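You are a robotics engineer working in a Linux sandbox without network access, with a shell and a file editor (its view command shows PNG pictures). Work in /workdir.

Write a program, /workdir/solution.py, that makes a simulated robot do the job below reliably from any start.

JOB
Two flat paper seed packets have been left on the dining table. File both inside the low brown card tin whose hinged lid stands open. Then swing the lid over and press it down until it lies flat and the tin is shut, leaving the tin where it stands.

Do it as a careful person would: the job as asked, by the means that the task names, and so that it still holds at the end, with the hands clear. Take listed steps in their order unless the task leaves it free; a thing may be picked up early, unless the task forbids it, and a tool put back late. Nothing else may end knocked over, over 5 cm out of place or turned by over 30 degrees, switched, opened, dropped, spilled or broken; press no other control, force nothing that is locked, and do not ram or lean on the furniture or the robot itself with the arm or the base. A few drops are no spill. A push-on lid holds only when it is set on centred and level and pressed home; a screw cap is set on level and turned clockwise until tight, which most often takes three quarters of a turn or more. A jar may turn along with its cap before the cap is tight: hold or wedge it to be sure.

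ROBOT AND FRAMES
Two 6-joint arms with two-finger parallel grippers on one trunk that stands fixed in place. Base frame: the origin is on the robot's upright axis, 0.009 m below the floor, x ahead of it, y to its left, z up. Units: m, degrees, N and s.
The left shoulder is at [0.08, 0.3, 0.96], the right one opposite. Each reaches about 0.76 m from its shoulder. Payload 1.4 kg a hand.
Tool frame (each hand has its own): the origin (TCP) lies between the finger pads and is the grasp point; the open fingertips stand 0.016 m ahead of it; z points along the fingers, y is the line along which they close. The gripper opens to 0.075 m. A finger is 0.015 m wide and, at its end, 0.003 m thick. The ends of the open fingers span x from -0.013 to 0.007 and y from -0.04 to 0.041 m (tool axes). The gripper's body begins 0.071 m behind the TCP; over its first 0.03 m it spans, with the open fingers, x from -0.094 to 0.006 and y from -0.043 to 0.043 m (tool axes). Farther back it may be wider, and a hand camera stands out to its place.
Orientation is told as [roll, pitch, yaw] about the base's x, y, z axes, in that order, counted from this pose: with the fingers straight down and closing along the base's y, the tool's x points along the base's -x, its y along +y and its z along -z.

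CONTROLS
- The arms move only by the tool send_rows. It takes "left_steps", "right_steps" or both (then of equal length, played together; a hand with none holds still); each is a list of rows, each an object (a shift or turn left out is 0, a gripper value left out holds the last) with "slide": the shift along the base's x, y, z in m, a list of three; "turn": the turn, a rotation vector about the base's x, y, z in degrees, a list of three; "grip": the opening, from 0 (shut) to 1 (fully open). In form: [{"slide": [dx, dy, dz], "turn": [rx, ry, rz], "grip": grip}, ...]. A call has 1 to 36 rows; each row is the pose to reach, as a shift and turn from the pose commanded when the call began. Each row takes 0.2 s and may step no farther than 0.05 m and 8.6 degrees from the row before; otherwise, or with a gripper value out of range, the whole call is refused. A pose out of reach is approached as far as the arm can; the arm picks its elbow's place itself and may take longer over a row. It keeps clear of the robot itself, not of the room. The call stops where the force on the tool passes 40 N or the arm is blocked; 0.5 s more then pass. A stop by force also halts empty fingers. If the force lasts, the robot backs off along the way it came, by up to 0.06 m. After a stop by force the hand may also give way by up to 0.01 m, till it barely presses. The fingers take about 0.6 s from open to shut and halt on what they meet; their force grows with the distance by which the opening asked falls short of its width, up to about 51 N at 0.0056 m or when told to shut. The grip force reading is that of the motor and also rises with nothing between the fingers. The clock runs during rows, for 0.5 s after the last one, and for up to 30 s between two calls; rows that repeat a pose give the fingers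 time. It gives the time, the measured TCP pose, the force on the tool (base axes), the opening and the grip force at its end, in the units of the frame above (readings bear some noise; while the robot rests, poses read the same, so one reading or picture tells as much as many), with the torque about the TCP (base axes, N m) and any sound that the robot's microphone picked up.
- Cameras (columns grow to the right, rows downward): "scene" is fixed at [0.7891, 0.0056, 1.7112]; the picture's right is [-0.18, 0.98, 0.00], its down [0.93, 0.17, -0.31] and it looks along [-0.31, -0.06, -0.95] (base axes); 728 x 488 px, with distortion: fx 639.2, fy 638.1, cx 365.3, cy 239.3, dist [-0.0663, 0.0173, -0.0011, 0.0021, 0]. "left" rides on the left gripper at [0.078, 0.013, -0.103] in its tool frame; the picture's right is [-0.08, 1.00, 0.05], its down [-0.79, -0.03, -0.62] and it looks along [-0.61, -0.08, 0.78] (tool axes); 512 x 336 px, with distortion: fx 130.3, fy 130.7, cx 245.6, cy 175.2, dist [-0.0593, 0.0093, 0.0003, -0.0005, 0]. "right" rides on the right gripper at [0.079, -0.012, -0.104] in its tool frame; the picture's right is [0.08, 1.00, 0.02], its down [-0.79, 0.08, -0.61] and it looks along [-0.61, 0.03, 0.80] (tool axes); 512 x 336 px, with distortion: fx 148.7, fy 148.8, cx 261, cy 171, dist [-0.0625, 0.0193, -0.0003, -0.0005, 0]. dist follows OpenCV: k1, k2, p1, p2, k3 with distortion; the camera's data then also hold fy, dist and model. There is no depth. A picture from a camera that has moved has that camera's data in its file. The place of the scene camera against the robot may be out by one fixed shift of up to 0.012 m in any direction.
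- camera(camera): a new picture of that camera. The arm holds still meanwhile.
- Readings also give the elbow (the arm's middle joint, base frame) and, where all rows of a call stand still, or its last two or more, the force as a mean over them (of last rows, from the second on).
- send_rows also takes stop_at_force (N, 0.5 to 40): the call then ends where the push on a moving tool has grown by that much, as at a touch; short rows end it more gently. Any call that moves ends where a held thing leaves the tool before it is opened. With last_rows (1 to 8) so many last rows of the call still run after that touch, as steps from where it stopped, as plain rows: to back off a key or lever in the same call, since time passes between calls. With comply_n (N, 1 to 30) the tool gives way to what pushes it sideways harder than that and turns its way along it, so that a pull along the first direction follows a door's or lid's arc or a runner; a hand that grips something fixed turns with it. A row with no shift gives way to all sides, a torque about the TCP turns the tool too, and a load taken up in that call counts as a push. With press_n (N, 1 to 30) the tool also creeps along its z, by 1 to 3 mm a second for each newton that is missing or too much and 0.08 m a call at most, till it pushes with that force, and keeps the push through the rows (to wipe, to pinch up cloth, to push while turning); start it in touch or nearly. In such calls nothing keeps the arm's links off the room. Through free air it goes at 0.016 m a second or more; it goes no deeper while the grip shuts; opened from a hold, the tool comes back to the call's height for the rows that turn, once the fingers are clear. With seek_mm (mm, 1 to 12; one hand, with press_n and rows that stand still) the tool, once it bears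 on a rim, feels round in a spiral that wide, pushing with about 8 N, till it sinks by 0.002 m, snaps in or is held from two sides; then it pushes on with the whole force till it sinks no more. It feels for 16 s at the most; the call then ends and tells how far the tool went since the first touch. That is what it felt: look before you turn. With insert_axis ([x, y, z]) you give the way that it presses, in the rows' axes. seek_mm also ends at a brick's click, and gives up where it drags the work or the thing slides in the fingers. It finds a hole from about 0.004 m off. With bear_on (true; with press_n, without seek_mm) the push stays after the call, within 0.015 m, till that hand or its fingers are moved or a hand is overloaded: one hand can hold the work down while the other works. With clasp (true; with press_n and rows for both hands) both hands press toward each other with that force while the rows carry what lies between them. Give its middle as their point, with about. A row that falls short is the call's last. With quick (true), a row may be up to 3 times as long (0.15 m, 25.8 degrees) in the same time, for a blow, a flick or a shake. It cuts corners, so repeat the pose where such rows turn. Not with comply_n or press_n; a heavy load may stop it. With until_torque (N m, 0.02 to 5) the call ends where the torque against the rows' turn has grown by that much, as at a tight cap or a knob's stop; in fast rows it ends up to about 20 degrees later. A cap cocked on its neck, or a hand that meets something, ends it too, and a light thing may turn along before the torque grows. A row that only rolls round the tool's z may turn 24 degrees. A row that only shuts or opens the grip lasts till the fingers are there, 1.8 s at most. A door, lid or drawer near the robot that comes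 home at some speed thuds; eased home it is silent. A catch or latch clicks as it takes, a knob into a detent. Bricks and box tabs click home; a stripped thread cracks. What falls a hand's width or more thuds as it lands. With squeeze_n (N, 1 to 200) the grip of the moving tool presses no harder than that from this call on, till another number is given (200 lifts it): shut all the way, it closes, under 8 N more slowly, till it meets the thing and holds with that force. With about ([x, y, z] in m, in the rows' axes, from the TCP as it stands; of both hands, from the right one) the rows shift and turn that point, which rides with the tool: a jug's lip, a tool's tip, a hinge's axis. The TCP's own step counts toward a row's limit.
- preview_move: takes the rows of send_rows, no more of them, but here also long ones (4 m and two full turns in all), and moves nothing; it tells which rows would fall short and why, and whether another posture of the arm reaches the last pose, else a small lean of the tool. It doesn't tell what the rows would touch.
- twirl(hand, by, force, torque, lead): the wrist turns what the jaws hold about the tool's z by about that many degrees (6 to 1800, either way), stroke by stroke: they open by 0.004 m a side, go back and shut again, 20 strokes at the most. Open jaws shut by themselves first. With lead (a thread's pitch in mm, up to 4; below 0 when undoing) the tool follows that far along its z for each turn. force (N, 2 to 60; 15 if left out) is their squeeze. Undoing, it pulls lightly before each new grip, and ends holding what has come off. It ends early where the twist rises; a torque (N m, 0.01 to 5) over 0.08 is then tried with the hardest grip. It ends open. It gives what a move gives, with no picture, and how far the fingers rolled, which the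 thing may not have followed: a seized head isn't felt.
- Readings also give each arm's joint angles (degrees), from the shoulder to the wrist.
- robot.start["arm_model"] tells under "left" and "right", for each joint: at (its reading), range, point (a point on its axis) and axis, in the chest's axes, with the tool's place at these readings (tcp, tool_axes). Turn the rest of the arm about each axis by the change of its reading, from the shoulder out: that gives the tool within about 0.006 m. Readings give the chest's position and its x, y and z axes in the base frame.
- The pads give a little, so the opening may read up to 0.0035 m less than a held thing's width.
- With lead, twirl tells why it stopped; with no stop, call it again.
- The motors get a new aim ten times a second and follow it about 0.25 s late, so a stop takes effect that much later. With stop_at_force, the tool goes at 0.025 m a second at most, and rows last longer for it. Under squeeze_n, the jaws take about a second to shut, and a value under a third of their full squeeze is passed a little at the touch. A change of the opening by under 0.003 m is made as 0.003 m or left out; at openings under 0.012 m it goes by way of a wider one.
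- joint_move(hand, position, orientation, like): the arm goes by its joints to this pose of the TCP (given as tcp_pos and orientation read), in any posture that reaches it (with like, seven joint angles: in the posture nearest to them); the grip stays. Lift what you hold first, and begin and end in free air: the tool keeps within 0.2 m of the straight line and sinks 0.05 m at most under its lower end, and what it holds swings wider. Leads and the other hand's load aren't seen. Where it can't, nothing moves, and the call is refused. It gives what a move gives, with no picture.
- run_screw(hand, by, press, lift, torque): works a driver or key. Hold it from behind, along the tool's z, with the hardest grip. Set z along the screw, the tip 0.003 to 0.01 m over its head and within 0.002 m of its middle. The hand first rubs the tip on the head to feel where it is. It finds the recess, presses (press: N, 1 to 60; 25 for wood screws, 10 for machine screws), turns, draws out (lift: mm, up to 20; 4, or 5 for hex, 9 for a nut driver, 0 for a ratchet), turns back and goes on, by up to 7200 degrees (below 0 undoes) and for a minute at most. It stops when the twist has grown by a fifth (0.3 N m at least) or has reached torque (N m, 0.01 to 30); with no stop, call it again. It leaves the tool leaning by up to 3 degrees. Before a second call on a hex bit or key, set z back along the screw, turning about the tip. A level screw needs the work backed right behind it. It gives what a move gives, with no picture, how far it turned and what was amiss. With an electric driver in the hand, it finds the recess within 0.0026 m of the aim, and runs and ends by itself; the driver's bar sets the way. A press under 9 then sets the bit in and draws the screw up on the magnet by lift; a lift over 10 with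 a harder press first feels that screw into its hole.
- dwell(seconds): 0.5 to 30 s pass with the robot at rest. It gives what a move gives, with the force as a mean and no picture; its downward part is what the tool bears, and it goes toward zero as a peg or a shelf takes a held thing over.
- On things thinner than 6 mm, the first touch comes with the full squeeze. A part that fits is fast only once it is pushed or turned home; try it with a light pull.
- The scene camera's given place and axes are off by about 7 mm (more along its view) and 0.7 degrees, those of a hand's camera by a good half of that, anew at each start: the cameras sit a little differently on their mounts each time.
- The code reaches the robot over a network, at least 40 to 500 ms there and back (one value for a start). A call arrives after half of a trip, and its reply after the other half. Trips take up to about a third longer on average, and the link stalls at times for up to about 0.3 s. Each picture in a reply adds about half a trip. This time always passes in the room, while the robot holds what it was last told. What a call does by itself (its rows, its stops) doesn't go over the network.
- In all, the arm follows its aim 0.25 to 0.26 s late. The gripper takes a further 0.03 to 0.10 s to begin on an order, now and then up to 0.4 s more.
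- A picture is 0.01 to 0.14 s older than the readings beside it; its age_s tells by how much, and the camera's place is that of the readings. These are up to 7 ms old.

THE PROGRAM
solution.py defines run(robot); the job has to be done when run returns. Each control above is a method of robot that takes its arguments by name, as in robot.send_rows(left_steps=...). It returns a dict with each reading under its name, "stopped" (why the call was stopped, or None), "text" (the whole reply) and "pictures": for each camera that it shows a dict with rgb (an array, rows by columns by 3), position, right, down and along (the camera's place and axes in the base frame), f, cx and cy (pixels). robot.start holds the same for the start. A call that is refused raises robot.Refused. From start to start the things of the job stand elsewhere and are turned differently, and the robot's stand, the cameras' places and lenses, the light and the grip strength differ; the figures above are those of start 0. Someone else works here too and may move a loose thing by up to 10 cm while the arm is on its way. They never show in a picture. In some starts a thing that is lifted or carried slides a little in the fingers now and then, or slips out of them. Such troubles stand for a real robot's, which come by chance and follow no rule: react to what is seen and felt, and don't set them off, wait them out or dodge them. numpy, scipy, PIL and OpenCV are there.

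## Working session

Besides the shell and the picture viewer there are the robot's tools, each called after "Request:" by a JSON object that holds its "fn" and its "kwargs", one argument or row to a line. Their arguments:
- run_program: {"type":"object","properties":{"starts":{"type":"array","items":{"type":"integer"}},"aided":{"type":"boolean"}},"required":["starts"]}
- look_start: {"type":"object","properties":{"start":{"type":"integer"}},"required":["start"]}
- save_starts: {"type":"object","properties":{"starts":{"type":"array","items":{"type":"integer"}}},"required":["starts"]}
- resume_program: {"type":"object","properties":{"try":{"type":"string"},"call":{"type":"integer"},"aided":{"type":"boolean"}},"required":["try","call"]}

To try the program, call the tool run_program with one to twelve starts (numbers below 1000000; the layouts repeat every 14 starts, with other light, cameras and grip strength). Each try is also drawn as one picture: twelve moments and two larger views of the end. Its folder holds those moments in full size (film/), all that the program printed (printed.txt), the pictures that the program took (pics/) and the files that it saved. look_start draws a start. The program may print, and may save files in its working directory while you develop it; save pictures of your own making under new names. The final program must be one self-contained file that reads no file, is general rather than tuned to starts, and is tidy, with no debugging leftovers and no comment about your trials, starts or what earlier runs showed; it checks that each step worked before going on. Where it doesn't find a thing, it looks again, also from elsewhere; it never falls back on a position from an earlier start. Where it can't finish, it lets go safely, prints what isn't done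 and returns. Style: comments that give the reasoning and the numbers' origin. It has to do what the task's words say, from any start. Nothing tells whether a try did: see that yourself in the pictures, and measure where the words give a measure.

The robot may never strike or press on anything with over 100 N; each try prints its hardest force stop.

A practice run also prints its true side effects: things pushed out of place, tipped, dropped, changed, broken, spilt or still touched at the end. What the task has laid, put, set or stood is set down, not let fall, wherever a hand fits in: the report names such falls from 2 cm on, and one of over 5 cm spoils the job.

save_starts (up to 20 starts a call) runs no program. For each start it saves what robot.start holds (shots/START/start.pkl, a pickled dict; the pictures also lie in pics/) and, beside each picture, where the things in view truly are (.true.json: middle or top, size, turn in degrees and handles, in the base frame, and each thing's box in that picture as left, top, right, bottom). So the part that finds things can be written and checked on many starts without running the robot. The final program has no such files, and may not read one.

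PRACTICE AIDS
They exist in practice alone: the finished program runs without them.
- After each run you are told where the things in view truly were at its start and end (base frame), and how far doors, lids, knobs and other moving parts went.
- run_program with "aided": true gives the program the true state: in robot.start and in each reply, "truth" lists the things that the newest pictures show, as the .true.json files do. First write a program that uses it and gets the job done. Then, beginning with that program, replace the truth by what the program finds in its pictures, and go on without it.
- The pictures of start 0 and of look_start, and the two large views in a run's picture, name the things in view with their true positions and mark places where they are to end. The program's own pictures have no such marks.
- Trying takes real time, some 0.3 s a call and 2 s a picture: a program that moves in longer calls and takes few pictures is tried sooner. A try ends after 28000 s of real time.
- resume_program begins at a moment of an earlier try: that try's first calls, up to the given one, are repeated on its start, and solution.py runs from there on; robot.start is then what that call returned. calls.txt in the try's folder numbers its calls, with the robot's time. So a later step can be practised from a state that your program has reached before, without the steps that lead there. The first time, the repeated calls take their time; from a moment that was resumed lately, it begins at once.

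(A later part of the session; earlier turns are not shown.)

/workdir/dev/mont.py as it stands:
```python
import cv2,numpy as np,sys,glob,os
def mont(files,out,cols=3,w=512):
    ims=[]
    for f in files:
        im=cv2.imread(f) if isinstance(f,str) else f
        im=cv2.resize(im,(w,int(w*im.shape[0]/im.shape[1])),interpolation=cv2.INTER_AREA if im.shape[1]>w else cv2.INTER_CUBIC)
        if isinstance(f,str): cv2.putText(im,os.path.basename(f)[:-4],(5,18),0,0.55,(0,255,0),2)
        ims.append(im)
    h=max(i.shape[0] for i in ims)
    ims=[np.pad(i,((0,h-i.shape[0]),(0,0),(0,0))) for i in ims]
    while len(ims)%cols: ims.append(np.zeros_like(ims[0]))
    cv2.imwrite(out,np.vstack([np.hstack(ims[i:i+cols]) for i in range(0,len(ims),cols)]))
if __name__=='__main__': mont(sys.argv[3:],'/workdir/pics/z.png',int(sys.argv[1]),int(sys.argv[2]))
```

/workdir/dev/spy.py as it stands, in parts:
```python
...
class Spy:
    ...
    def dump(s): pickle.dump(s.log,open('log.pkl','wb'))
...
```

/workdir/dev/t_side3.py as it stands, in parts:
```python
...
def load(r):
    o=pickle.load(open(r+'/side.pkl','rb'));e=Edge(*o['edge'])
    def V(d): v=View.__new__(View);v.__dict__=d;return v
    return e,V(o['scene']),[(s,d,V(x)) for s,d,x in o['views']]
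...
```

```bash
cd /workdir && cat parts/p6_plan.py
```

```text
# ---------------------------------------------------------------- planning

CLUTTER_HEIGHT = 0.07    # bowls, plates and racks
OVERHANG_INWARD = 0.013  # a packet's middle stays this far on the table, so that it cannot tip
PRESS_OFFSET = 0.012     # the sliding fingers bear this far behind the middle, over the table
LID_STANDOFF = 0.022     # from this far off its face the fingers go straight at the lid
LID_NEARLY_DOWN = 20.0   # below this angle the lid is better pressed from above
# Two fingertips well within a packet's width can also turn it; round its end the jaws have
# 25 mm to spare on either side; in the tin they open no wider than lets the packet go.
SLIDE_OPENING, PINCH_OPENING, RELEASE_OPENING = 0.03, 0.055, 0.025
BARRED = 10.0  # the cost from which on a plan cannot be carried out; one lost margin costs 1


class Clutter:
    """Where the table bears other things than the tin and the packets."""

    def __init__(self, scene, edges, packets):
        self.grid = level_grid([0.55, 0, TABLE_Z + CLUTTER_HEIGHT / 2], 0.6, 0.005)
        colours, shown = scene.without((p.centre, 0.045) for p in packets).colours(self.grid)
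        # China, cloth and metal are all much less yellow than the wood.
        other = shown & (coolness(colours - wood_colour(scene)) > 0.2)
        other &= on_table(edges, self.grid) > 0.05
        self.distance = cv2.distanceTransform(1 - without_specks(other, 3), cv2.DIST_L2, 3) * 0.005

    def gap(self, points):
        cells = np.int32(np.clip((points - self.grid[0, 0]) / 0.005, 0, len(self.grid) - 1))
        # Seen aslant, a thing's top and foot lie up to 0.02 m from where the grid puts them.
        return np.maximum(self.distance[cells[..., 0], cells[..., 1]] - 0.02,
                          points[..., 2] - TABLE_Z - CLUTTER_HEIGHT)


def shortfall(value, wanted):
    """A cost that is 0 from the wanted value up, and 1 where the value is down to 0."""
    return np.maximum(1 - value / wanted, 0) ** 2


def held_outline(packet, tip, tool):
    """A packet's outline in the tool frame, once jaws at this pose have shut on it."""
    tilt = Rotation.align_vectors(tool[:, 1] * np.sign(tool[2, 1]), UP)[0]
    return tilt.apply((packet_outline(packet.centre, packet.yaw) - tip) * [1, 1, 0]) @ tool + TIP


@dataclass
class Plan:
    cost: float
    arm: Arm
    tips: np.ndarray
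    tools: np.ndarray
    values: np.ndarray  # what the poses were made from


class Planner:
    """Chooses one arm's poses and ways among the table, the tin and the robot itself."""

    def __init__(self, arm, other, edges, tin, clutter, packets):
        self.arm, self.chain = arm, arm.chain
        self.other = other.bulk(np.array([[-0.01, 0, -0.07, 0.12]]))  # its whole hand as one ball
        self.edges, self.tin, self.clutter, self.packets = edges, tin, clutter, packets

    def packet_gap(self, packet, centres):
        """The least gap to the other packet if this one lay at these places."""
        gaps = [norm(centres - p.centre, axis=-1) - PACKET_LENGTH
                for p in self.packets if p is not packet]
        return np.min([np.ones(centres.shape[:-1]), *gaps], axis=0)

    def gaps(self, joints, hand, tin):
        """For each posture and ball, the gaps to table, walls, lid, robot and clutter."""
        points, radii = self.chain.balls(joints.reshape(-1, 6), hand)
        centres, sizes = zip(*self.other)
        other = (cdist(points.reshape(-1, 3), centres) - sizes).min(axis=1)
        points = points.reshape(joints.shape[:-1] + (-1, 3))
        height = points[..., 2] - TABLE_Z
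        table = box_gap(np.stack([on_table(self.edges, points), height], axis=-1), [0, -1], [2, 0])
        walls = np.hypot(tin.outside(points) + 0.002, np.maximum(height - tin.height, 0)) - 0.002
        lid = box_gap((points - tin.hinge) @ tin.lid_axes,
                      [-tin.width - 0.012, -tin.length / 2, -0.003], [0, tin.length / 2, 0.003])
        # The arms' mounting plate, the column and mast, and the unseen room at either side.
        own = points - self.arm.error[:3]
        robot = np.min([box_gap(own, [-0.08, -0.43, 0.82], [0.16, 0.43, 0.865]),
                        np.hypot(own[..., 0], own[..., 1]) - 0.07, 0.65 - np.abs(own[..., 1]),
                        other.reshape(height.shape)], axis=0)
        return np.array([table, walls, lid, robot - 0.005, self.clutter.gap(points)]) - radii

    def route(self, goal, hand):
        """Stations that lead to a posture: off from the start, across, and in to the goal. Where
        the direct way is tight, wide random detours of it vie with small ones of the best so far."""
        stations = direct = np.repeat([self.arm.joints, goal], 2, axis=0)
        # A swing cuts corners, so it keeps 0.045 m off, though no farther than at its ends.
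        wanted = self.gaps(direct, hand, self.tin).min(axis=1).clip(max=0.045)[:, None, None]
        spread = np.linspace(0, 1, 100)[:, None, None] ** 2
        for _ in range(20):
            trials = np.where(spread > 0.4, direct, stations)
            tcps, tools, _, _ = self.chain.forward(trials[:, 1:3].reshape(-1, 6))
            moves = (spread * [[1, 0.4], [1, -0.4]] @ RANDOM.normal(size=(100, 2, 6))).reshape(-1, 6)
            moved = self.chain.inverse(tcps + 0.1 * moves[:, :3], turn(10 * moves[:, 3:]) @ tools)
            trials[:, 1:3] = moved.clip(self.chain.low + 1, self.chain.high - 1).reshape(-1, 2, 6)
            ways = interp1d([0, 8, 30, 38], trials, axis=1)(range(39))
            lacks = wanted - self.gaps(ways, hand, self.tin)
            lack = np.maximum(lacks.max(axis=(0, 3)) - 0.005, 0)
            best = np.argmin(norm(np.diff(trials, axis=1), axis=2).sum(axis=1)
                             + 2e4 * (lack.max(axis=1) + lack.mean(axis=1)))  # 20 degrees a mm
            stations = trials[best]
            if best == 0 and not lack[0].any():
                break
        self.lack = lack[best].max()  #D
        if self.lack > 0.003: say("  route lacks", self.lack + 0.005)  #D
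        if (lacks > np.maximum(0.6 * wanted, 0.01))[:, best].any():
            raise Setback("there is no clear way for the arm")
        return stations[1:]

    def choose(self, design, ranges, hand, tin=None, wanted=(0.015, 0.02, 0.025, 0.025, 0.01)):
        """Search for the best series of poses. `design` turns columns of values from `ranges`
        into tips, tool axes and a cost; gaps under `wanted` and joints near an end add to it."""
        def rate(values):
            tips, tools, costs = design(*values.T[..., None])
            tools = np.broadcast_to(tools, tips.shape + (3,))
            joints = self.chain.solve(tips.reshape(-1, 3), tools.reshape(-1, 3, 3))
            joints = joints.reshape(len(values), -1, 6)
            slack = self.chain.slack(joints).min(axis=1)
            costs = costs.ravel() + shortfall(slack, 12) + 3 * BARRED * (slack < 3)
            if slack.max() >= 3:
                gaps = self.gaps(joints[slack >= 3], hand, tin or self.tin).min(axis=(2, 3)).T
                self.dbg = gaps[0] * 1000, slack[0]  #D
                # The clutter's height is only a guess, so it alone bars nothing.
                costs[slack >= 3] += (np.minimum(shortfall(gaps, wanted), [5, 5, 5, 5, 1]).sum(1)
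                                      + BARRED * (gaps[:, :4].min(axis=1) < 0.002))
            return costs, tips, tools

        low, high = np.array(ranges, float).T
        values = RANDOM.uniform(low, high, (2000 * len(low), len(low)))
        costs = np.hstack([rate(part)[0] for part in np.split(values, len(low))])
        for _ in range(6 * len(low)):
            # Differential evolution: steps between near neighbours follow the narrow valleys.
            values, costs = (a[np.argsort(costs)[:120]] for a in (values, costs))
            near = np.argsort(cdist(values / (high - low), values / (high - low)), axis=1)[:, :30]
            a, b = values[RANDOM.permuted(near, axis=1)[:, :2].T]
            trials = np.clip(values + 0.6 * (values[near.min(axis=1)] - values + a - b), low, high)
            rated = rate(trials)[0]
            values = np.where((rated < costs)[:, None], trials, values)
            costs = np.minimum(rated, costs)
        best = values[costs.argmin()]
        self.dbg = None  #D
        (cost,), (tips,), (tools,) = rate(best[None])
        _p = Plan(cost, self.arm, tips, tools, best); _p.dbg = self.dbg; return _p  #D
        return Plan(cost, self.arm, tips, tools, best)

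    def sight(self, target):
        """A pose well clear of everything, from which the hand's camera looks down on a place."""
        ray = np.array([-0.37, 0, 0.93])  # in the picture, and in front of the fingers

        def design(yaw, pitch, spin, distance):
            tools = tool_axes(yaw, pitch, spin)
            eye = target - distance[..., None] * (tools @ ray)
            here, there = ((p - self.tin.hinge) @ self.tin.lid_axes[:, 2] for p in (eye, target))
            cost = 2 * (1 + (tools @ ray)[..., 2]) + 0.5 * (here * there < 0)  # lid in between
            return eye + tools @ (TIP - CAMERA), tools, cost

        return self.choose(design, [(-180, 180), (20, 90), (-180, 180), (0.22, 0.32)],
                           hand_balls(FULL_OPENING), wanted=(0.06, 0.07, 0.08, 0.025, 0.03))

    def slide(self, packet, edge, along):
        """Over the packet, onto it, by a bent way to the edge, and out over the edge.
        On the way the packet is turned end-on to the edge."""
        share = np.r_[0, np.linspace(0, 1, 7), 1]
        short, goal = edge.point(along, np.array([0.045, OVERHANG_INWARD])) + PACKET_THICK * UP
        if norm(packet.centre - goal) < 0.035 and abs(wrap(edge.yaw - packet.yaw, 180)) < 30:
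            short = edge.point(along, max(edge.inward(packet.centre), 0.025)) + PACKET_THICK * UP

        def design(yaw, first_pitch, last_pitch, flip, sense, dx, dy, late):
            bend = np.stack([dx, dy, 0 * dx], axis=-1) * (1 - np.abs(2 * share - 1))[:, None]
            centres = packet.centre + share[:, None] * (short - packet.centre) + bend
            centres[:, -1] = goal
            turned = (edge.yaw - packet.yaw) % 180 - 180 * (sense > 0)
            to_turn = turned * (1 - share ** np.exp(late))
            tips = centres + PRESS_OFFSET * heading(edge.yaw - to_turn)
            tips[:, 0] += 0.06 * UP
            pitch = first_pitch + share * (last_pitch - first_pitch)
            outline = packet_outline(centres, edge.yaw - to_turn)[:, 2:]
            cost = (norm(np.diff(centres, axis=1), axis=2).sum(axis=1)
                    + 0.4 * (((90 - pitch) / 45) ** 2).mean(axis=1)
                    + (0.4 * (turned / 180) ** 2 + 0.01 * late ** 2)[:, 0]
                    + shortfall(self.tin.outside(outline).min(axis=(1, 2)), 0.02)
                    + shortfall(self.clutter.gap(outline).min(axis=2) + 0.04, 0.05).mean(axis=1)
                    + shortfall(self.packet_gap(packet, centres[:, 2:]).min(axis=1), 0.03)
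                    + shortfall(on_table(self.edges, centres[:, 2:-1]).min(axis=1), 0.03))
            return tips, tool_axes(yaw + turned - to_turn, pitch, 180 * (flip > 0)), cost

        hand = hand_balls(FULL_OPENING)  # its fingertips are meant to touch, so they are left out
        return self.choose(design, [(-180, 180), (40, 90), (60, 100), (-2, 1), (-1, 1),
                                    (-0.12, 0.12), (-0.12, 0.12), (-1, 1)],
                           hand[hand[:, 2] < -0.02], wanted=(0.015, 0.03, 0.035, 0.025, 0.01))

    def pinch(self, packet, edge, side):
        """Over the table, over and then beside the jutting end, round it, and up with it.
        `side` tells which finger is the upper one; the place along the edge is free."""
        now = edge.along(packet.centre)
        outer = OVERHANG_INWARD + 0.003 - PACKET_LENGTH / 2  # a slide may end a little short
        low = np.array([outer, -PACKET_WIDTH / 2, -0.004])   # and the end may droop
        high = np.array([1, PACKET_WIDTH / 2, PACKET_THICK])
        closing = np.vstack([finger_balls(w, -side) for w in np.linspace(0, PINCH_OPENING, 4)])
        gaping = np.vstack([finger_balls(PINCH_OPENING, s) for s in (-1, 1)])
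        pads = np.array([[0.002, 0, 0.01], [-0.002, 0, -0.003]])

        def design(along, yaw, pitch, roll, hover):
            # In the edge's axes: x leads onto the table, from the packet's middle line.
            tools = tool_axes(yaw, pitch, side * (90 + roll))
            # Steep jaws go in lower, or the rising lower pad would shove the packet aside.
            level = np.interp(pitch, (10, 33), (0.008, -0.003))
            grasp = 0.004 * heading(yaw) + level[..., None] * UP

            def placed(points):
                return grasp + (points[:, :3] - TIP) @ tools[:, 0].swapaxes(1, 2)

            # They go as near as lets the lower finger close 0.006 m clear of the table.
            x, _, z = np.moveaxis(placed(closing), -1, 0)
            chord = (closing[:, 3] + 0.006) ** 2 - np.maximum(z, 0) ** 2
            grasp[:, 0, 0] -= np.where(chord > 0, x + np.sqrt(np.abs(chord)), -1).max(axis=1)
            beside = grasp - 0.045 * heading(yaw) - [0.008, 0, 0]
            tips = np.hstack([grasp + hover[..., None] * heading(0) + 0.1 * UP,
                              beside + 0.065 * UP, beside, grasp, grasp + [0.015, 0, 0.04]])
            to_packet = (box_gap(placed(gaping), low, high) - gaping[:, 3]).min(axis=1)
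            normal = tools[:, 0, :, 1] / tools[:, 0, 2:, 1]
            bites = placed(pads) - normal[:, None] * placed(pads)[..., 2:]
            hold = -box_gap(bites[..., :2], low[:2], high[:2]).max(axis=1)
            # Tilted jaws tilt the packet; its far end would dig this deep into the table.
            dig = np.maximum(0.06 * normal[:, 0] + PACKET_WIDTH / 2 * np.abs(normal[:, 1]), 0)
            lane = edge.point(now + np.linspace(0.2, 1, 5) * (along - now), 0.045)
            cost = (shortfall(to_packet, 0.006) + 2 * shortfall(hold, 0.01)
                    + (dig / 0.06) ** 2 + (normal[:, :2] ** 2).sum(axis=1)
                    + 3 * shortfall(self.tin.outside(lane).min(axis=1), 0.09)
                    + 3 * shortfall(self.packet_gap(packet, lane[:, -1]), 0.03)
                    + (((along - now) / 0.3) ** 2 + 0.5 * shortfall(hover, 0.1))[:, 0])
            frame = turn([0, 0, edge.yaw])
            return edge.point(along) + tips @ frame.T, frame @ tools, cost

        hand = hand_balls(PINCH_OPENING)
        plan = self.choose(design, [(edge.ends[0] + 0.04, edge.ends[1] - 0.04), (-95, 95), (8, 50),
                                    (-25, 25), (0.03, 0.1)], hand[hand[:, 2] < -0.02])
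        plan.own = plan.cost  #D
        if plan.cost < BARRED:  # how the packet sits in the hand decides how well it can be laid
            ready = Packet(edge.point(plan.values[0], OVERHANG_INWARD), edge.yaw)
            plan.cost += self.lay(held_outline(ready, plan.tips[3], plan.tools[3])).cost
            plan.laydbg = self.dbg  #D
        return plan

    def lay(self, outline):
        """Over the tin, into it, down onto its floor, back off the packet, and up.

        The walls keep the jaws steep, and the limp packet sags toward their lower side. So the
        last stretch runs square to the jaws: the floor then straightens the packet, where a
        plain descent would curl it."""
        tin = self.tin
        face = np.cross(outline[5] - outline[0], outline[2] - outline[0])

        def design(yaw, pitch, spin, x, y):
            tools = tool_axes(yaw, pitch, spin)
            normal = tools @ face / norm(face)
            points = (outline - TIP) @ tools[:, 0].swapaxes(1, 2)
            lowest = points[..., 2:].min(axis=1, keepdims=True)
            rise = points[..., 2:] - lowest
            lying = points - rise * normal / (1.001 + normal[..., 2:])  # once it has tipped flat
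            down = (tin.point(np.stack([x, y, 0.001 - lowest[..., 0]], axis=-1))
                    - lying.mean(axis=1, keepdims=True) * [1, 1, 0])
            near, back = down + 0.025 * normal + 0.012 * UP, down - 0.035 * tools[..., 2]
            tips = np.hstack([near + (tin.height + 0.02) * UP, near, down, back, back + 0.06 * UP])
            cost = ((rise.mean(axis=1) / 0.04) ** 2 + 3 * (normal[..., 2] - 0.45) ** 2
                    + shortfall(-tin.outside(down + lying).max(axis=1, keepdims=True), 0.018)
                    + shortfall(-tin.outside(near + points).max(axis=1, keepdims=True), 0.018)
                    + 0.05 * (y / 0.03) ** 2)
            return tips, tools, cost

        return self.choose(design, [(-180, 180), (35, 90), (-180, 180), (-0.02, 0.02),
                                    (-0.04, 0.04)],
                           hand_balls(RELEASE_OPENING), wanted=(0.008, 0.015, 0.02, 0.025, 0.01))

    def swing_lid(self):
        """Behind the lid with shut fingers, and round with it till it is nearly down. The
        farther from the hinge they push, the less force there is to shift the light tin."""
        share = np.r_[0, 0, np.linspace(0, 1, 5)]
        tin = replace(self.tin, lid=self.tin.lid + share * (LID_NEARLY_DOWN - self.tin.lid))

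        def design(yaw, pitch, spin, radius, y, steeper):
            tools = tool_axes(yaw, pitch + share * steeper, spin)
            tips = tin.lid_point(np.stack([-radius, y, LID_STANDOFF + 0 * y], axis=-1))
            tips[:, :2] += np.array([[0.05], [0.025]]) * (0.4 * UP - tools[:, :2, :, 2])
            return tips, tools, 3 * (tin.width - radius) + np.abs(y) + 0.05 * (steeper / 30) ** 2

        side = tin.length / 2 - 0.022
        return self.choose(design, [(-180, 180), (0, 90), (-180, 180), (0.06, tin.width - 0.018),
                                    (-side, side), (0, 30)],
                           hand_balls(0), tin, (0.02, 0.02, LID_STANDOFF - 0.006, 0.025, 0.01))

    def press_lid(self):
        """Over the lid, and on it just behind the catch."""
        tin = replace(self.tin, lid=0.0)
        spot = tin.lid_point([0.015 - tin.width, 0, 0.003])

        def design(yaw, pitch, spin):
            tools = tool_axes(yaw, pitch, spin)
            # The soft wrist bends least where the push passes close by its axes.
            levers = self.chain.levers(self.chain.solve(spot, tools[:, 0]))[1][:, 3:, 2]
            tips = np.tile(spot + np.array([[0.08], [0.02]]) * UP, (len(tools), 1, 1))
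            return tips, tools, ((levers / 0.15) ** 2).sum(axis=1)

        plan = self.choose(design, [(-180, 180), (35, 90), (-180, 180)],
                           hand_balls(0), tin, (0.02, 0.015, 0.015, 0.025, 0.01))
        plan.tips[1] = spot
        return plan
```

```bash
cd /workdir && head -c 29000 parts/p7_job.py
```

```text
# ---------------------------------------------------------------- the job

PACKETS = 2
ROUNDS = 20  # five do the job; the rest are for setbacks
PARKED = np.array([0.0, 5.0, 88.0, 84.0, 90.0, 0.0])  # drawn up and back, out of the picture
HOLD = 8     # N: ample for a few grams, and kind to the seed
CRAMPED = 5  # with room enough, sliding, pinching and laying cost 2 to 3 together


class Job:
    def __init__(self, robot):
        self.link = Link(robot)
        self.table = TableMap(View(robot.start["pictures"]["scene"]))
        self.arms = [Arm(self.link, robot.start, side, self.table) for side in ("left", "right")]
        self.tin = self.clutter = None
        self.edges = []           # of the table, the front one first
        self.scenes = []          # the scene camera's picture at each survey
        self.packets = []         # those outside the tin
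        self.filed = 0
        self.unconfirmed = False  # a packet has left the hand at the tin, but was not yet seen in it
        self.load = None          # the plan by which the packet in hand was taken, and its outline
        self.presses = 0

    @property
    def front(self):
        return self.edges[0]

    def planner(self, arm):
        other, = (a for a in self.arms if a is not arm)
        return Planner(arm, other, self.edges, self.tin, self.clutter, self.packets)

    def plan(self, step, *details):
        """The better arm's plan for a step."""
        return min((step(self.planner(arm), *details) for arm in self.arms), key=lambda p: p.cost)

    def approach(self, plan):
        """Go to a plan's first pose and return the hand camera's view from there."""
        arm = plan.arm
        say("plan", arm.side, "cost %.2f" % plan.cost, plan.values, plan.dbg and (plan.dbg[0].clip(max=99).astype(int), int(plan.dbg[1])))  #D
        if plan.cost >= BARRED:
            raise Setback("neither arm has clear poses for the next step")
        hand = hand_balls(arm.opening)
        if self.load:
            hand = np.vstack([hand, np.insert(self.load[1], 3, 0.01, axis=1)])
        arm.swing(self.planner(arm).route(arm.postures(plan.tips[:1], plan.tools[:1])[0], hand))
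        return arm.look()

    def park(self, arm):
        if np.abs(arm.joints - PARKED).max() > 3:
            if self.clutter:
                arm.swing(self.planner(arm).route(PARKED, hand_balls(arm.opening)))
            else:  # before the first survey the hands stand high, and this way only lifts them
                arm.swing([PARKED])
        if arm.opening < FULL_OPENING - 0.002:
            arm.grip(FULL_OPENING)

    def calibrate(self, arm):
        """A hand that has not yet found the map, or seen its own fingertips against a light
        ground, looks down at one place of the table after another."""
        for share in RANDOM.permutation([0.25, 0.5, 0.75]):
            if not (arm.located and all(arm.fingertip_rays)):
                along = np.interp(share, (0, 1), self.front.ends)
                plan = self.planner(arm).sight(self.front.point(along, 0.12))
                if plan.cost < 1:
                    self.approach(plan)

    # ------------------------------------------------------------ taking stock

    def seek(self, name, finder):
        """What the finder makes of the scene camera's picture, else of either hand's."""
        found = finder(self.scenes[-1])
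        for arm in self.arms:
            found = found or finder(arm.look())
        if not found:
            raise Setback(f"the {name} is not to be seen")
        return found

    def loose_packets(self, view, found):
        """Those that lie on the table and outside the tin, each with its tracker."""
        return [replace(p, tracker=Tracker(view, p)) for p in found
                if on_table(self.edges, p.centre) > 0 and self.tin.outside(p.centre) > 0]

    def search_by_hand(self):
        """Look down where the tin or a parked hand may hide a packet from the scene camera."""
        round_tin = self.tin.point(0.19 * heading(np.array([0, 180, 60, -60, 120, -120])))
        at_sides = self.front.point(np.array(self.front.ends), 0.1)
        for spot in np.vstack([round_tin, at_sides]) + PACKET_THICK * UP:
            plan = self.plan(Planner.sight, spot)
            if plan.cost < 1:
                view = self.approach(plan)
                self.park(plan.arm)
                if packets := self.loose_packets(view, find_packets(view, spot, 0.2)):
                    return packets
        return []

    def look_round_corner(self, packet):
        """Seek the table's side edge on the packet's side of the tin; True if it is found."""
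        sign = 1 if self.front.along(packet.centre - self.tin.point([0, 0, 0])) < 0 else -1
        for inward in (0.15, 0.1, 0.2):
            plan = self.plan(Planner.sight, self.front.point(self.front.ends[sign < 0], inward))
            if plan.cost < 1:
                views = [self.scenes[-1], self.approach(plan)]
                self.park(plan.arm)
                if side := find_side([*views, plan.arm.look()], self.front, sign):
                    self.edges.append(side)
                    self.clutter = Clutter(self.scenes[-1], self.edges, self.packets)
                    say("side", side)  #D
                    return True
        return False

    def survey(self):
        """Take stock with the arms out of the way."""
        for arm in self.arms:
            self.park(arm)
        arms = [ball for arm in self.arms for ball in arm.bulk(hand_balls(arm.opening))]
        scene = self.link.view("scene").without(arms)
        self.scenes.append(scene)
        self.table.add(scene)
        self.edges = self.edges or [self.seek("table's edge", partial(find_edge, table=self.table))]
        self.tin = self.seek("tin", partial(find_tin, edge=self.front, known=self.tin))
        self.packets = self.loose_packets(scene, find_packets(scene, WORKPLACE, WORK_REACH))
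        for stray in self.loose_packets(scene, find_strays(self.scenes, self.tin)):
            if (self.filed + len(self.packets) < PACKETS
                    and all(norm(stray.centre - p.centre) > 0.04 for p in self.packets)):
                self.packets.append(stray)
        self.clutter = Clutter(scene, self.edges, self.packets)
        if self.unconfirmed and contents_changed(scene, self.scenes[-2], self.tin):
            self.filed, self.unconfirmed = self.filed + 1, False
        if not self.packets and self.filed < PACKETS:
            self.packets = self.search_by_hand()
            # One that was let go at the tin and lies nowhere round it is in it, behind a wall.
            self.filed, self.unconfirmed = self.filed + self.unconfirmed, False
        self.filed = max(0, min(self.filed, PACKETS - len(self.packets)))
        self.unconfirmed &= self.filed + len(self.packets) < PACKETS
        say("survey", self.edges if len(self.scenes) == 1 else "", "filed", self.filed, self.unconfirmed, self.packets)  #D

    def check_tin(self):
        if tin_has_moved(self.link.view("scene"), self.scenes[-1], self.tin):
            raise Setback("the tin is no longer where it was")

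    # ------------------------------------------------------------ the packets

    def slide(self, plan, packet, edge, along):
        """Slide a packet under two fingertips until one end juts over the table's edge."""
        arm, tips, tools, tracker = plan.arm, plan.tips, plan.tools, packet.tracker
        self.edge = edge  #D
        spot = tips[1] - packet.centre
        packet = tracker.find(self.approach(plan), packet, 0.025)
        for height, opening in ((0.025, FULL_OPENING), (0.008, SLIDE_OPENING)):
            arm.move(packet.centre + spot + height * UP, tools[1], opening=opening)
            packet = tracker.find(arm.look(), packet, 0.008)
        # The pads grip paper far better than the table does, so some 2 N are enough.
        push, sink = -1.5 * UP, -PACKET_THICK / 2 * UP
        goal = aim = edge.point(along, OVERHANG_INWARD) + PACKET_THICK * UP
        try:
            arm.move(packet.centre + spot + sink, tools[1], step=0.003, push=push)
            arm.move(tips[2:-1] + sink, tools[2:-1], step=0.008, push=push)
            packet = Packet(tips[-2] - PRESS_OFFSET * heading(edge.yaw),
                            packet.yaw + bearing(tools[-1][:, 1]) - bearing(tools[1][:, 1]))
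            for tries_left in range(4, -1, -1):
                packet = tracker.find(arm.look(), packet, 0.025)
                state("drag", arm)  #D
                square = wrap(edge.yaw - packet.yaw, 180)
                if not tries_left or (-0.003 < edge.inward(packet.centre) - OVERHANG_INWARD < 0.005
                                      and norm(packet.centre - goal) < 0.012 and abs(square) < 12):
                    break
                spot = turn([0, 0, square]) @ (arm.tip - packet.centre) * [1, 1, 0]
                if norm(spot - (PRESS_OFFSET + 0.004) * heading(edge.yaw)) > 0.018:
                    raise Setback("the packet is slipping from under the fingers")
                spun = bearing(arm.tool[:, 1]) + square - bearing(tools[-1][:, 1])
                arm.move(aim + spot + sink, turn([0, 0, spun]) @ tools[-1], step=0.005, push=push)
                # Friction holds the soft wrist back by some mm, so each new try aims farther.
                aim = aim + 0.002 * (goal - packet.centre) / norm(goal - packet.centre)
                packet = Packet(goal, packet.yaw + square)
        finally:
            arm.move(arm.tip, push=push)  # a strained arm would flick the packet as it lifts
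            arm.move(arm.tip + 0.05 * UP, step=0.008)
        arm.grip(FULL_OPENING)
        packet = tracker.find(arm.look(), packet, 0.015)
        if (edge.inward(packet.centre) > OVERHANG_INWARD + 0.008
                or norm(packet.centre - goal) > 0.025):
            raise Setback("the packet did not come to its place at the edge")
        return packet

    def let_go(self, pinch):
        """Open the jaws at the edge and back them off the jutting end."""
        pinch.arm.grip(PINCH_OPENING)
        self.load = None
        pinch.arm.move(pinch.tips[[2, 1]], pinch.tools[0], step=0.008)

    def pinch(self, plan, packet, edge):
        """Take the jutting end by its faces and lift the packet in over the table."""
        arm, tips, tool = plan.arm, plan.tips, plan.tools[0]
        self.approach(plan)
        tips += (edge.along(packet.centre) - plan.values[0]) * heading(edge.yaw + 90)
        arm.move(tips[1], tool, opening=PINCH_OPENING)
        packet.tracker.find(arm.look(), packet, 0.015)
        try:
            arm.move(tips[2], tool, step=0.01)
            arm.move(tips[3], tool, step=0.008)
            arm.grip(0, HOLD)
            state("gripped", arm, 1)  #D
            if not arm.holds_packet:
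                raise Setback("the jaws missed the packet")
        except Setback:
            self.let_go(plan)
            raise
        self.load = plan, held_outline(packet, arm.tip, arm.tool)
        arm.move(tips[[4, 0]], tool, step=0.012)
        state("lifted", arm, 1, self.load[1])  #D

    def plan_pick(self, packet):
        """The cost, edge and plans for that place which suits sliding, pinching and laying best."""
        pinches = [(self.planner(arm).pinch(packet, edge, side), edge)
                   for arm in self.arms for edge in self.edges for side in (1, -1)]
        options = []
        for pinch, edge in sorted(pinches, key=lambda pair: pair[0].cost):
            if all(pinch.cost < option[0] for option in options):
                slide = self.plan(Planner.slide, packet, edge, pinch.values[0])
                options.append((pinch.cost + slide.cost, edge, slide, pinch))
        return min(options, key=lambda option: option[0])

    def pick(self, packet):
        cost, edge, slide, pinch = self.plan_pick(packet)
        if cost > CRAMPED and len(self.edges) == 1 and self.look_round_corner(packet):
            cost, edge, slide, pinch = self.plan_pick(packet)
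        packet = self.slide(slide, packet, edge, pinch.values[0])
        if slide.arm is not pinch.arm:
            self.park(slide.arm)
        self.calibrate(pinch.arm)
        self.pinch(pinch, packet, edge)

    def check_hold(self, arm):
        if not arm.holds_packet:
            raise Setback("the packet has slipped out of the jaws")

    def lay(self):
        """Lay the packet in hand on the tin's floor."""
        pinch, outline = self.load
        self.check_hold(pinch.arm)
        plan = self.planner(pinch.arm).lay(outline)
        arm, tips, tool = plan.arm, plan.tips, plan.tools[0]
        self.approach(plan)
        state("over", arm, 0, outline)  #D
        self.check_hold(arm)
        self.check_tin()
        try:
            arm.move(tips[:2], tool, step=0.01)
            arm.look()
            arm.move(tips[2], tool, step=0.005)
            state("down", arm, 1, outline)  #D
            arm.grip(RELEASE_OPENING)
            self.load, self.unconfirmed = None, True
            arm.move(tips[3], tool, step=0.005)
        finally:
            arm.move(arm.tip + max(tips[4, 2] - arm.tip[2], 0) * UP, step=0.012)
        state("out", arm, 1)  #D
        arm.grip(0, HOLD)
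        state("empty", arm)  #D
        if arm.holds_packet:
            self.load, self.unconfirmed = (pinch, outline), False
            raise Setback("the packet came out again on the lower finger")

    def unload(self):
        """After a setback: put the packet back at the edge, or note where it slipped out."""
        if not self.load:
            return
        pinch, arm = self.load[0], self.load[0].arm
        arm.grip(0, HOLD)
        if arm.holds_packet:
            self.approach(pinch)
            arm.move(pinch.tips[[4, 3]], pinch.tools[0], step=0.008)
            self.let_go(pinch)
        else:
            self.load, self.unconfirmed = None, self.tin.outside(arm.tip) < PACKET_LENGTH

    # ------------------------------------------------------------ the lid

    def approach_lid(self, step):
        plan = self.plan(step)
        self.calibrate(plan.arm)
        plan.arm.grip(0)
        self.approach(plan)
        self.check_tin()
        return plan.arm, plan.tips, plan.tools

    def swing_lid(self):
        """Push the lid over with the shut fingers, which keep to one spot of it."""
        arm, tips, tools = self.approach_lid(Planner.swing_lid)
        spot = (tips[2] - self.tin.hinge) @ self.tin.lid_axes * [1, 1, 0] + 0.004 * UP
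        arc = replace(self.tin, lid=np.linspace(self.tin.lid, LID_NEARLY_DOWN, len(tools) - 2))
        arm.move(tips[:3], tools[:3], step=0.01)
        arm.move(arc.lid_point(spot), tools[2:], step=0.008)
        self.tin.lid = LID_NEARLY_DOWN
        arm.move(tips[-1] + 0.03 * UP, tools[-1])
        state("swung", arm, 1)  #D

    def press_lid(self):
        """Press the lid's free edge, harder step by step, until the catch clicks."""
        if self.presses == 3:
            raise DeadEnd("the lid's catch does not click")
        arm, (above, spot), (tool, _) = self.approach_lid(Planner.press_lid)
        arm.move(spot + 0.05 * UP, tool)
        arm.look()
        self.presses += 1
        try:
            arm.move(spot, tool, step=0.005)
            for force in (4, 8, 12, 16, 21, 26, 32):  # a catch takes up to about 25 N
                arm.move(spot, tool, push=-force * UP)
                state(f"press {force}", arm)  #D
                if self.link.clicked:
                    break
            arm.move(spot, tool, push=-UP)  # a wrist that is still bent would drag the tin
        finally:
            arm.move(above, tool, step=0.01)

    # ------------------------------------------------------------ the whole

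    def advance(self):
        """Take stock and do the next thing; True once nothing is left."""
        self.unload()
        self.survey()
        if self.packets:
            if self.tin.lid < 45:
                raise DeadEnd("the lid is down while a packet lies outside")
            # The one nearer the edge goes first, or it could be in the other's way.
            self.pick(min(self.packets, key=lambda p: self.front.inward(p.centre)))
            self.lay()
        elif self.filed < PACKETS:
            raise DeadEnd("a packet is nowhere to be seen")
        elif self.tin.lid > LID_NEARLY_DOWN + 8:  # the picture tells the angle to some degrees
            self.swing_lid()
        elif not self.link.clicked:
            self.press_lid()
        else:
            return True
        return False

    def give_up(self, why):
        for step in (self.unload, *(partial(self.park, arm) for arm in self.arms)):
            with suppress(Setback):
                step()
        print(f"Not done, as {why}: {self.filed} of {PACKETS} packets are filed,"
              " and the lid is not latched.")


def run(robot):
    job = Job(robot)
    watch(job)  #D
    for _ in range(ROUNDS):
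        try:
            if job.advance():
                print("Both packets are filed and the lid has clicked shut.")
                return
        except DeadEnd as why:
            job.give_up(why)
            return
        except Setback as trouble:
            print(f"Trying again: {trouble}.")
            say("SETBACK", trouble)  #D
    job.give_up("there were too many setbacks")
```

```bash
cd /workdir && tail -c +29001 parts/p7_job.py; cat dev/hook.py dev/ld.py dev/ed.py dev/pics.py dev/zoom.py dev/notes.py
```

```text
import pickle, builtins, dataclasses
_OUT=open('out.txt','w');_S=_J=None
def _f(x):
    if isinstance(x,Packet): return 'P'+_f([x.centre[0],x.centre[1],int(x.yaw),'%.2f'%x.score])
    if dataclasses.is_dataclass(x): return type(x).__name__[0]+_f(astuple(x))
    if isinstance(x,(list,tuple,np.ndarray)): return '['+' '.join(map(_f,x))+']'
    if isinstance(x,(float,np.floating)): return '%.3f'%x if abs(x)<1 else '%.1f'%x
    return str(x)
def say(*a): builtins.print(len(_S.log)-1,*map(_f,a),file=_OUT,flush=True)
def watch(j):
    global _J;_J=j
def _mm(x): return [int(round(v*1000)) for v in x]
def state(tag,a,pic=0,outline=None):
    T=_S.T
    if pic and T: _S.camera(camera=a.side)
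    o=a.reply;E=_J.edge;out=[tag,'tip',_mm([E.inward(a.tip),E.along(a.tip),a.tip[2]-TABLE_Z]),'w%.1f'%(a.opening*1000),o[a.side+'_gripper_force'],'F',[round(f) for f in o[a.side+'_force']],o.get('heard','')]
    if T and 'recipes tin' in T:
        z0=T['recipes tin']['foot_top_z'][0]
        if 'lid' in tag or 'press' in tag or 'swung' in tag: out+=['lid',T['recipes tin lid']['now'],T['recipes tin']['centre'],T['recipes tin']['tilt']]
        else:
            P=min((T[n] for n in T if 'packet' in n),key=lambda p:norm(p['centre']-a.read_tcp))
            out+=['rel',_mm((P['centre']-a.read_tcp)@a.read_tool),'z',_mm([P['centre'][2]-z0]+[c[2]-z0 for c in P.get('corners',[])])]
            if outline is not None: out+=['exp',_mm(outline.mean(0)),_mm((a.tip+(outline[[0,2,5,7]]-TIP)@a.tool.T)[:,2]-TABLE_Z)]
    say(*out)
class Spy:
    def __init__(s,r): s.r=r;s.start=r.start;s.Refused=r.Refused;s.log=[('start',{},r.start)];s.T={};s._t(r.start)
    def _t(s,o):
        for x in o.get('truth',[]): s.T[x['name']]=x
    def __getattr__(s,n):
        def f(**k):
            o=getattr(s.r,n)(**k);s.log.append((n,k,o));s._t(o)
            if o.get('heard'): say('HEARD',o['heard'])
            return o
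        return f
_run=run
def run(robot):
    global _S;_S=Spy(robot)
    try: _run(_S)
    finally: pickle.dump(_S.log,open('log.pkl','wb'))
import sys,pickle,json,glob,time,types
sys.path.insert(0,'/workdir/dev')
from mont import mont
_m=types.ModuleType('sol');sys.modules['sol']=_m
_m.say=_m.state=_m.watch=lambda *a:None
for _f in sorted(glob.glob('/workdir/parts/p*.py')): exec(compile(open(_f).read(),_f,'exec'),_m.__dict__)
from sol import *
import sol
np.set_printoptions(precision=3,suppress=True,linewidth=200)
def shot(st):
    d=pickle.load(open(f'/workdir/shots/{st}/start.pkl','rb'))
    return d,{x['name']:x for x in json.load(open(f'/workdir/shots/{st}/pics/000_scene.true.json'))['things']}
def bgr(lg): return np.clip(np.exp(lg)-8,0,255).astype(np.uint8)[...,::-1].copy()
PK=('packet of broad bean seed','packet of runner seed')
def sub(p,*pairs):
    p='/workdir/parts/'+[f for f in __import__('os').listdir('/workdir/parts') if f.startswith(p)][0];s=open(p).read()
    for a,b in zip(pairs[::2],pairs[1::2]):
        assert s.count(a)==1,(p,a,s.count(a));s=s.replace(a,b)
    open(p,'w').write(s)
from ld import *
# pics.py COLS run:idx,idx ; scene pictures are cropped round the last moved tool
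ims=[]
for a in sys.argv[2:]:
    r,idx=a.split(':');L=pickle.load(open(glob.glob(f'/workdir/runs/{r}')[0]+'/log.pkl','rb'))
    for i in map(int,idx.split(',')):
        while L[i][0]!='camera': i-=1
        s=L[i][1]['camera'];v=View(L[i][2]['pictures'][s]);im=bgr(v.log);j=i
        while L[j][0]!='send_rows': j-=1
        if s=='scene':
            side='left' if 'left_steps' in L[j][1] else 'right';p=np.array(L[j][2][side+'_tcp_pos'])
            if p[2]<1: im=cv2.getRectSubPix(im,(192,126),tuple(v.project(p)))
        im=cv2.resize(im,(450,296),interpolation=cv2.INTER_CUBIC);cv2.putText(im,f'{i} {s}',(4,16),0,0.55,(255,0,0),2);ims.append(im)
mont(ims,'/workdir/pics/z.png',int(sys.argv[1]),450)
from ld import *
# zoom.py COLS run:idx,... hand pictures, cropped round the fingertips
ims=[]
for a in sys.argv[2:]:
    r,idx=a.split(':');L=pickle.load(open(glob.glob(f'/workdir/runs/{r}')[0]+'/log.pkl','rb'))
    for i in map(int,idx.split(',')):
        while L[i][0]!='camera': i-=1
        s=L[i][1]['camera'];v=View(L[i][2]['pictures'][s]);im=cv2.getRectSubPix(bgr(v.log),(150,130),(255,150))
        im=cv2.resize(im,(300,260),interpolation=cv2.INTER_CUBIC);cv2.putText(im,f'{r[4:]} {i}',(4,16),0,0.5,(255,0,0),2);ims.append(im)
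mont(ims,'/workdir/pics/z.png',int(sys.argv[1]),300)
# notes.py GLOB : the unusual lines of the robot's replies
import re,glob,pickle,sys
for r in sorted(glob.glob('/workdir/runs/'+sys.argv[1]+'*')):
    try: L=pickle.load(open(r+'/log.pkl','rb'))
    except Exception as x: continue
    n_=0
    for i,(n,k,o) in enumerate(L):
        if n!='send_rows': continue
        for l in o['text'].split('\n'):
            if not re.match(r'(time|left_|right_|chest|heard|\w+ joints allow)',l) and n_<4: print(r[14:],i,l[:260]);n_+=1
```

```bash
cd /workdir && grep -n "tin \|swung\|press\|survey" runs/018_start7/out.txt | head -30 | cut -c1-220; echo; grep -n "tin \|swung\|press\|survey" runs/018_start37/out.txt | head -24 | cut -c1-220; cat dev/t_tin.py dev/v_tin.py dev/t_sv2.py | head -90
```

```text
3:3   tin 0.90 T[0.437 -0.032 22.6 0.166 92.9]
4:3 survey [E[-41.3 0.253 [-0.024 0.656]]] filed 0 False [P[0.405 -0.224 151 0.79] P[0.567 0.132 304 0.71]]
32:45   tin 0.88 T[0.437 -0.032 22.6 0.166 93.1]
34:45 survey  filed 1 False [P[0.405 -0.224 151 0.79]]
42:55   tin 0.88 T[0.437 -0.032 22.6 0.166 93.1]
43:55 survey  filed 1 False [P[0.442 -0.276 151 0.78]]
64:98   tin 0.87 T[0.437 -0.032 22.5 0.166 93.6]
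66:98 survey  filed 2 False []
69:106 swung tip [360 -338 136] w0.0 38.1 F [-1 0 -3]  lid 3.4 [0.450 -0.022 0.768] 0
70:109   tin 0.24 T[0.435 -0.033 21.9 0.166 76.2]
71:109   tin 0.24 T[0.435 -0.033 21.9 0.166 76.2]
73:110   tin -0.63 T[0.434 -0.022 24.1 0.151 -1.6]
74:110   tin -0.63 T[0.434 -0.022 24.1 0.151 -1.6]
76:111   tin 0.46 T[0.436 -0.032 22.1 0.163 5.0]
77:111   tin 0.46 T[0.436 -0.032 22.1 0.163 5.0]
78:111 SETBACK the tin is not to be seen
79:112   tin 0.24 T[0.435 -0.033 21.9 0.166 76.2]
80:112   tin 0.24 T[0.435 -0.033 21.9 0.166 76.2]
82:113   tin -0.58 T[0.434 -0.022 24.3 0.151 -1.4]
83:113   tin -0.57 T[0.428 -0.019 23.1 0.148 -3.2]
84:114   tin 0.45 T[0.436 -0.032 22.1 0.163 5.0]
85:114   tin 0.45 T[0.436 -0.032 22.1 0.163 5.0]
86:114 SETBACK the tin is not to be seen
87:115   tin 0.25 T[0.435 -0.033 21.9 0.166 76.2]
88:115   tin 0.25 T[0.435 -0.033 21.9 0.166 76.2]
90:116   tin -0.63 T[0.434 -0.022 24.1 0.151 -3.5]
91:116   tin -0.57 T[0.961 -0.454 128.7 0.133 108.4]
92:117   tin 0.45 T[0.437 -0.032 22.1 0.163 5.0]
93:117   tin 0.45 T[0.437 -0.032 22.1 0.163 5.0]
94:117 SETBACK the tin is not to be seen

3:2   tin 0.94 T[0.548 -0.095 115.2 0.163 97.8]
4:2 survey [E[3.4 0.303 [-0.360 0.240]]] filed 0 False [P[0.377 -0.166 215 0.79] P[0.511 0.266 119 0.75]]
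9:8   tin 0.94 T[0.548 -0.095 115.2 0.163 97.8]
10:8 survey  filed 0 False [P[0.408 -0.213 216 0.81] P[0.511 0.266 119 0.75]]
32:50   tin 0.85 T[0.548 -0.095 115.3 0.163 97.3]
34:50 survey  filed 1 False [P[0.511 0.266 119 0.75]]
58:94   tin 0.84 T[0.548 -0.095 115.3 0.163 97.0]
60:94 survey  filed 2 False []
62:102 swung tip [248 -148 134] w0.0 43.2 F [2 1 -2]  lid 18.9 [0.556 -0.102 0.768] 0
63:105   tin 0.66 T[0.549 -0.097 115.1 0.166 28.5]
64:105 survey  filed 2 False []
67:113 swung tip [248 -152 137] w0.0 39.5 F [0 -1 -3]  lid 18.9 [0.556 -0.102 0.768] 0
68:116   tin 0.66 T[0.549 -0.097 115.1 0.166 29.1]
69:116 survey  filed 2 False []
72:124 swung tip [247 -151 136] w0.0 43.9 F [2 -1 -4]  lid 18.9 [0.556 -0.102 0.768] 0
73:127   tin 0.66 T[0.549 -0.097 115.1 0.166 29.0]
74:127 survey  filed 2 False []
76:135 swung tip [245 -153 131] w0.0 45.0 F [0 -1 -2]  lid 18.9 [0.556 -0.102 0.768] 0
77:138   tin 0.66 T[0.549 -0.097 115.1 0.166 28.9]
78:138 survey  filed 2 False []
81:146 swung tip [247 -151 135] w0.0 41.8 F [-1 -1 -2]  lid 18.2 [0.556 -0.102 0.768] 0
82:149   tin 0.67 T[0.548 -0.097 115.1 0.166 29.0]
83:149 survey  filed 2 False []
85:157 swung tip [246 -151 134] w0.0 45.5 F [1 -1 -3]  lid 18.2 [0.556 -0.102 0.768] 0
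from ld import *
def to_map(st):
    pass
E=[]
for st in range(int(sys.argv[1]),int(sys.argv[2])):
    d,T=shot(st);v=View(d['pictures']['scene']);M=TableMap(v);e=find_edge(v,M)
    c,sh=v.colours(level_grid([0.55,0,TABLE_Z],0.2,0.005));wood=np.median(c[sh],axis=0)
    t0=time.time();F=[f[::-1] for f in find_tin(v,wood,e)];t=F[0][0];dt=time.time()-t0
    B=T['recipes tin'];Ld=T.get('recipes tin lid',{'now':0})
    off=[np.array(T[n]['centre'][:2])-p[0].centre[:2] for n in PK if n in T for p in [find_packets(v,np.r_[T[n]['centre'][:2],0.755],0.04,yaws=T[n]['yaw']+np.array([90,-90]))] if p]
    off=np.mean(off,0)
    er=[*((np.array([t.x,t.y])+off-B['centre'][:2])*1000),wrap(t.yaw-B['yaw']-90),(t.length-B['size'][0])*1000,t.lid-Ld['now']];E.append(er)
    if np.abs(er).max()>5 or F[0][1]<0.8 or (F[0][1]-F[1][1]<0.05 and abs(wrap(F[1][0].yaw-t.yaw))>10): print(st,np.round(er,1),[(round(f[0].yaw),round(float(f[1]),2)) for f in F],round(dt,1))
print(np.median(E,0),np.std(E,0),dt)
from ld import *
def overlay(v,wood,e,t,pitch=0.0007):
    P=TinPicture(v,wood,e,t.point([0.02,0,0.07]),0.14,pitch)
    im=bgr(v.colours(P.eye+(P.places.T*[1,1,P.distance]).reshape(P.red.shape+(3,))@P.axes)[0])
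    lab=P.faces(t).argmax(0).reshape(P.red.shape)
    b=(lab!=np.roll(lab,1,0))|(lab!=np.roll(lab,1,1))
    b&=(np.add(*np.indices(b.shape))//4)%2==0
    im[b]=(255,255,0);return im
if __name__=='__main__':
  ims=[]
  for st in map(int,sys.argv[1:]):
    d,T=shot(st);v=View(d['pictures']['scene']);M=TableMap(v);e=find_edge(v,M)
    c,sh=v.colours(level_grid([0.55,0,TABLE_Z],0.2,0.005));wood=np.median(c[sh],axis=0)
    t=[f[1] for f in find_tin(v,wood,e) if abs(f[1].y)<0.25][0]
    ims.append(overlay(v,wood,e,t))
  mont(ims,'/workdir/pics/z.png',4,400)
from ld import *
for r in sys.argv[1:]:
    L=pickle.load(open(f'/workdir/runs/{r}/log.pkl','rb'));M=TableMap(View(L[0][2]['pictures']['scene']));S=[];e=t=None
    A=[Arm(None,L[0][2],s,M) for s in ('left','right')]
    for i,(n,k,o) in enumerate(L):
        if n=='send_rows': [a.note(o) for a in A]
        if n=='camera' and k['camera']=='scene' and all(np.abs(a.joints-PARKED).max()<4 for a in A):
            v=View(o['pictures']['scene']).without([b for a in A for b in a.bulk(hand_balls(a.opening))]);S.append(v);M.add(v);e=e or find_edge(v,M);t=t or find_tin(v,e,t)
            st=find_strays(S,t);T={x['name']:x for x in o['truth']}
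            if st or i>80: print(r,i,[(p.centre[:2],round(p.yaw),round(p.score,2)) for p in st],np.array(T[PK[1]]['centre'][:2])+[.009,-.008],{k:x for k,x in T[PK[1]].items() if 'turn' in k or 'yaw' in k})
```

```bash
cd /workdir && ls runs | wc -l; du -sh runs; ls runs/018_start7 runs/018_start7/film | head -40; df -h /workdir | tail -1
```

```text
57
2.5G	runs
runs/018_start7:
calls.txt
film
film.png
log.pkl
out.txt
pics
printed.txt
solution.py

runs/018_start7/film:
00_0s.png
01_31s.png
02_64s.png
03_89s.png
04_126s.png
05_181s.png
06_234s.png
07_281s.png
08_299s.png
09_321s.png
10_349s.png
11_372s.png
/dev/vda        252G  4.5G   77G   6% /
```

```bash
cd /workdir/dev && cat > mk_lid.py <<'EOF'
from ld import *
import os,re
D=pickle.load(open('lid.pkl','rb')) if os.path.exists('lid.pkl') else {}
for r in sorted(glob.glob('/workdir/runs/*')):
    name=r.split('/')[-1]
    if name in D or int(name[:3])<12: continue
    try: L=pickle.load(open(r+'/log.pkl','rb'))
    except Exception: continue
    S=[];T={}
    for i,(n,k,o) in enumerate(L):
        for x in o.get('truth',[]): T[x['name']]=x
        if n=='camera' and k['camera']=='scene' and all(abs(last[s+'_joint angles'][1]-5)<4 and abs(last[s+'_joint angles'][3]-88)<4 for s in('left','right')):
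            S.append((i,o['pictures']['scene'],T.get('recipes tin lid',{}).get('now'),T.get('recipes tin'),{k:v for k,v in last.items() if k.startswith(('left','right'))}))
        if 'left_joint angles' in o: last=o
    if not S or S[0][2] is None: continue
    low=[s for s in S if s[2]<60];high=[s for s in S if s[2]>=60]
    keep=[]
    for s in low:
        if all(abs(s[2]-q[2])>1.5 for q in keep): keep.append(s)
    D[name]=dict(start=L[0][2],high=high[-1:],low=keep)
    print(name,[(s[0],s[2]) for s in high[-1:]+keep])
pickle.dump(D,open('lid.pkl','wb'))
EOF
python mk_lid.py
```

```text
013_start13 [(137, 103.6)]
014_start0 [(65, 97.5)]
014_start4 [(68, 92.5)]
014_start7 [(77, 92.2)]
014_start9 [(76, 97.1)]
015_start1 [(88, 100.1), (99, 16.9), (111, -0.0)]
015_start10 [(137, 89.1), (148, 18.2), (160, -0.0)]
015_start12 [(91, 104.0), (102, 16.2), (114, -0.0)]
015_start2 [(195, 88.5)]
015_start3 [(92, 104.0), (103, 17.3), (115, -0.0)]
015_start4 [(90, 92.6), (119, 15.5), (132, -0.0)]
015_start7 [(225, 92.3)]
016_start14 [(93, 97.5), (104, 3.4), (119, -0.0)]
016_start15 [(113, 100.1), (124, 15.1), (137, -0.0)]
016_start16 [(93, 88.5), (104, 12.9), (117, -0.0)]
016_start17 [(118, 104.0), (129, 17.7), (142, -0.0)]
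016_start18 [(98, 92.5), (109, 12.7), (122, -0.0)]
016_start19 [(99, 100.1), (110, 3.4), (125, -0.0)]
016_start20 [(89, 100.1), (100, 16.5), (113, -0.0)]
016_start22 [(40, 103.1)]
016_start23 [(134, 97.1), (145, 17.3), (160, -0.0)]
016_start24 [(92, 89.1), (103, 17.1), (116, -0.0)]
016_start25 [(99, 103.0), (110, 16.5), (123, -0.0)]
016_start27 [(90, 103.7), (101, 3.4), (114, -0.0)]
017_start14 [(3, 97.4)]
017_start18 [(3, 92.5)]
017_start21 [(2, 92.2)]
017_start22 [(3, 103.1)]
017_start35 [(3, 92.2)]
017_start49 [(3, 92.2)]
017_start7 [(3, 92.2)]
018_start21 [(109, 92.3), (120, 3.3), (134, -0.0)]
018_start22 [(87, 103.2), (98, 17.5), (113, -0.0)]
018_start26 [(92, 104.0), (103, 15.4), (117, -0.0)]
018_start30 [(95, 88.5), (106, 17.9), (121, -0.0)]
018_start35 [(91, 92.3), (102, 3.4), (115, -0.0)]
018_start36 [(89, 103.2), (100, 17.1), (113, -0.0)]
018_start37 [(94, 97.1), (105, 18.9), (204, 14.0)]
018_start41 [(95, 103.7), (106, 3.4), (120, -0.0)]
018_start49 [(91, 92.3), (102, 3.4), (116, -0.0)]
018_start7 [(98, 92.3), (109, 3.4)]
```

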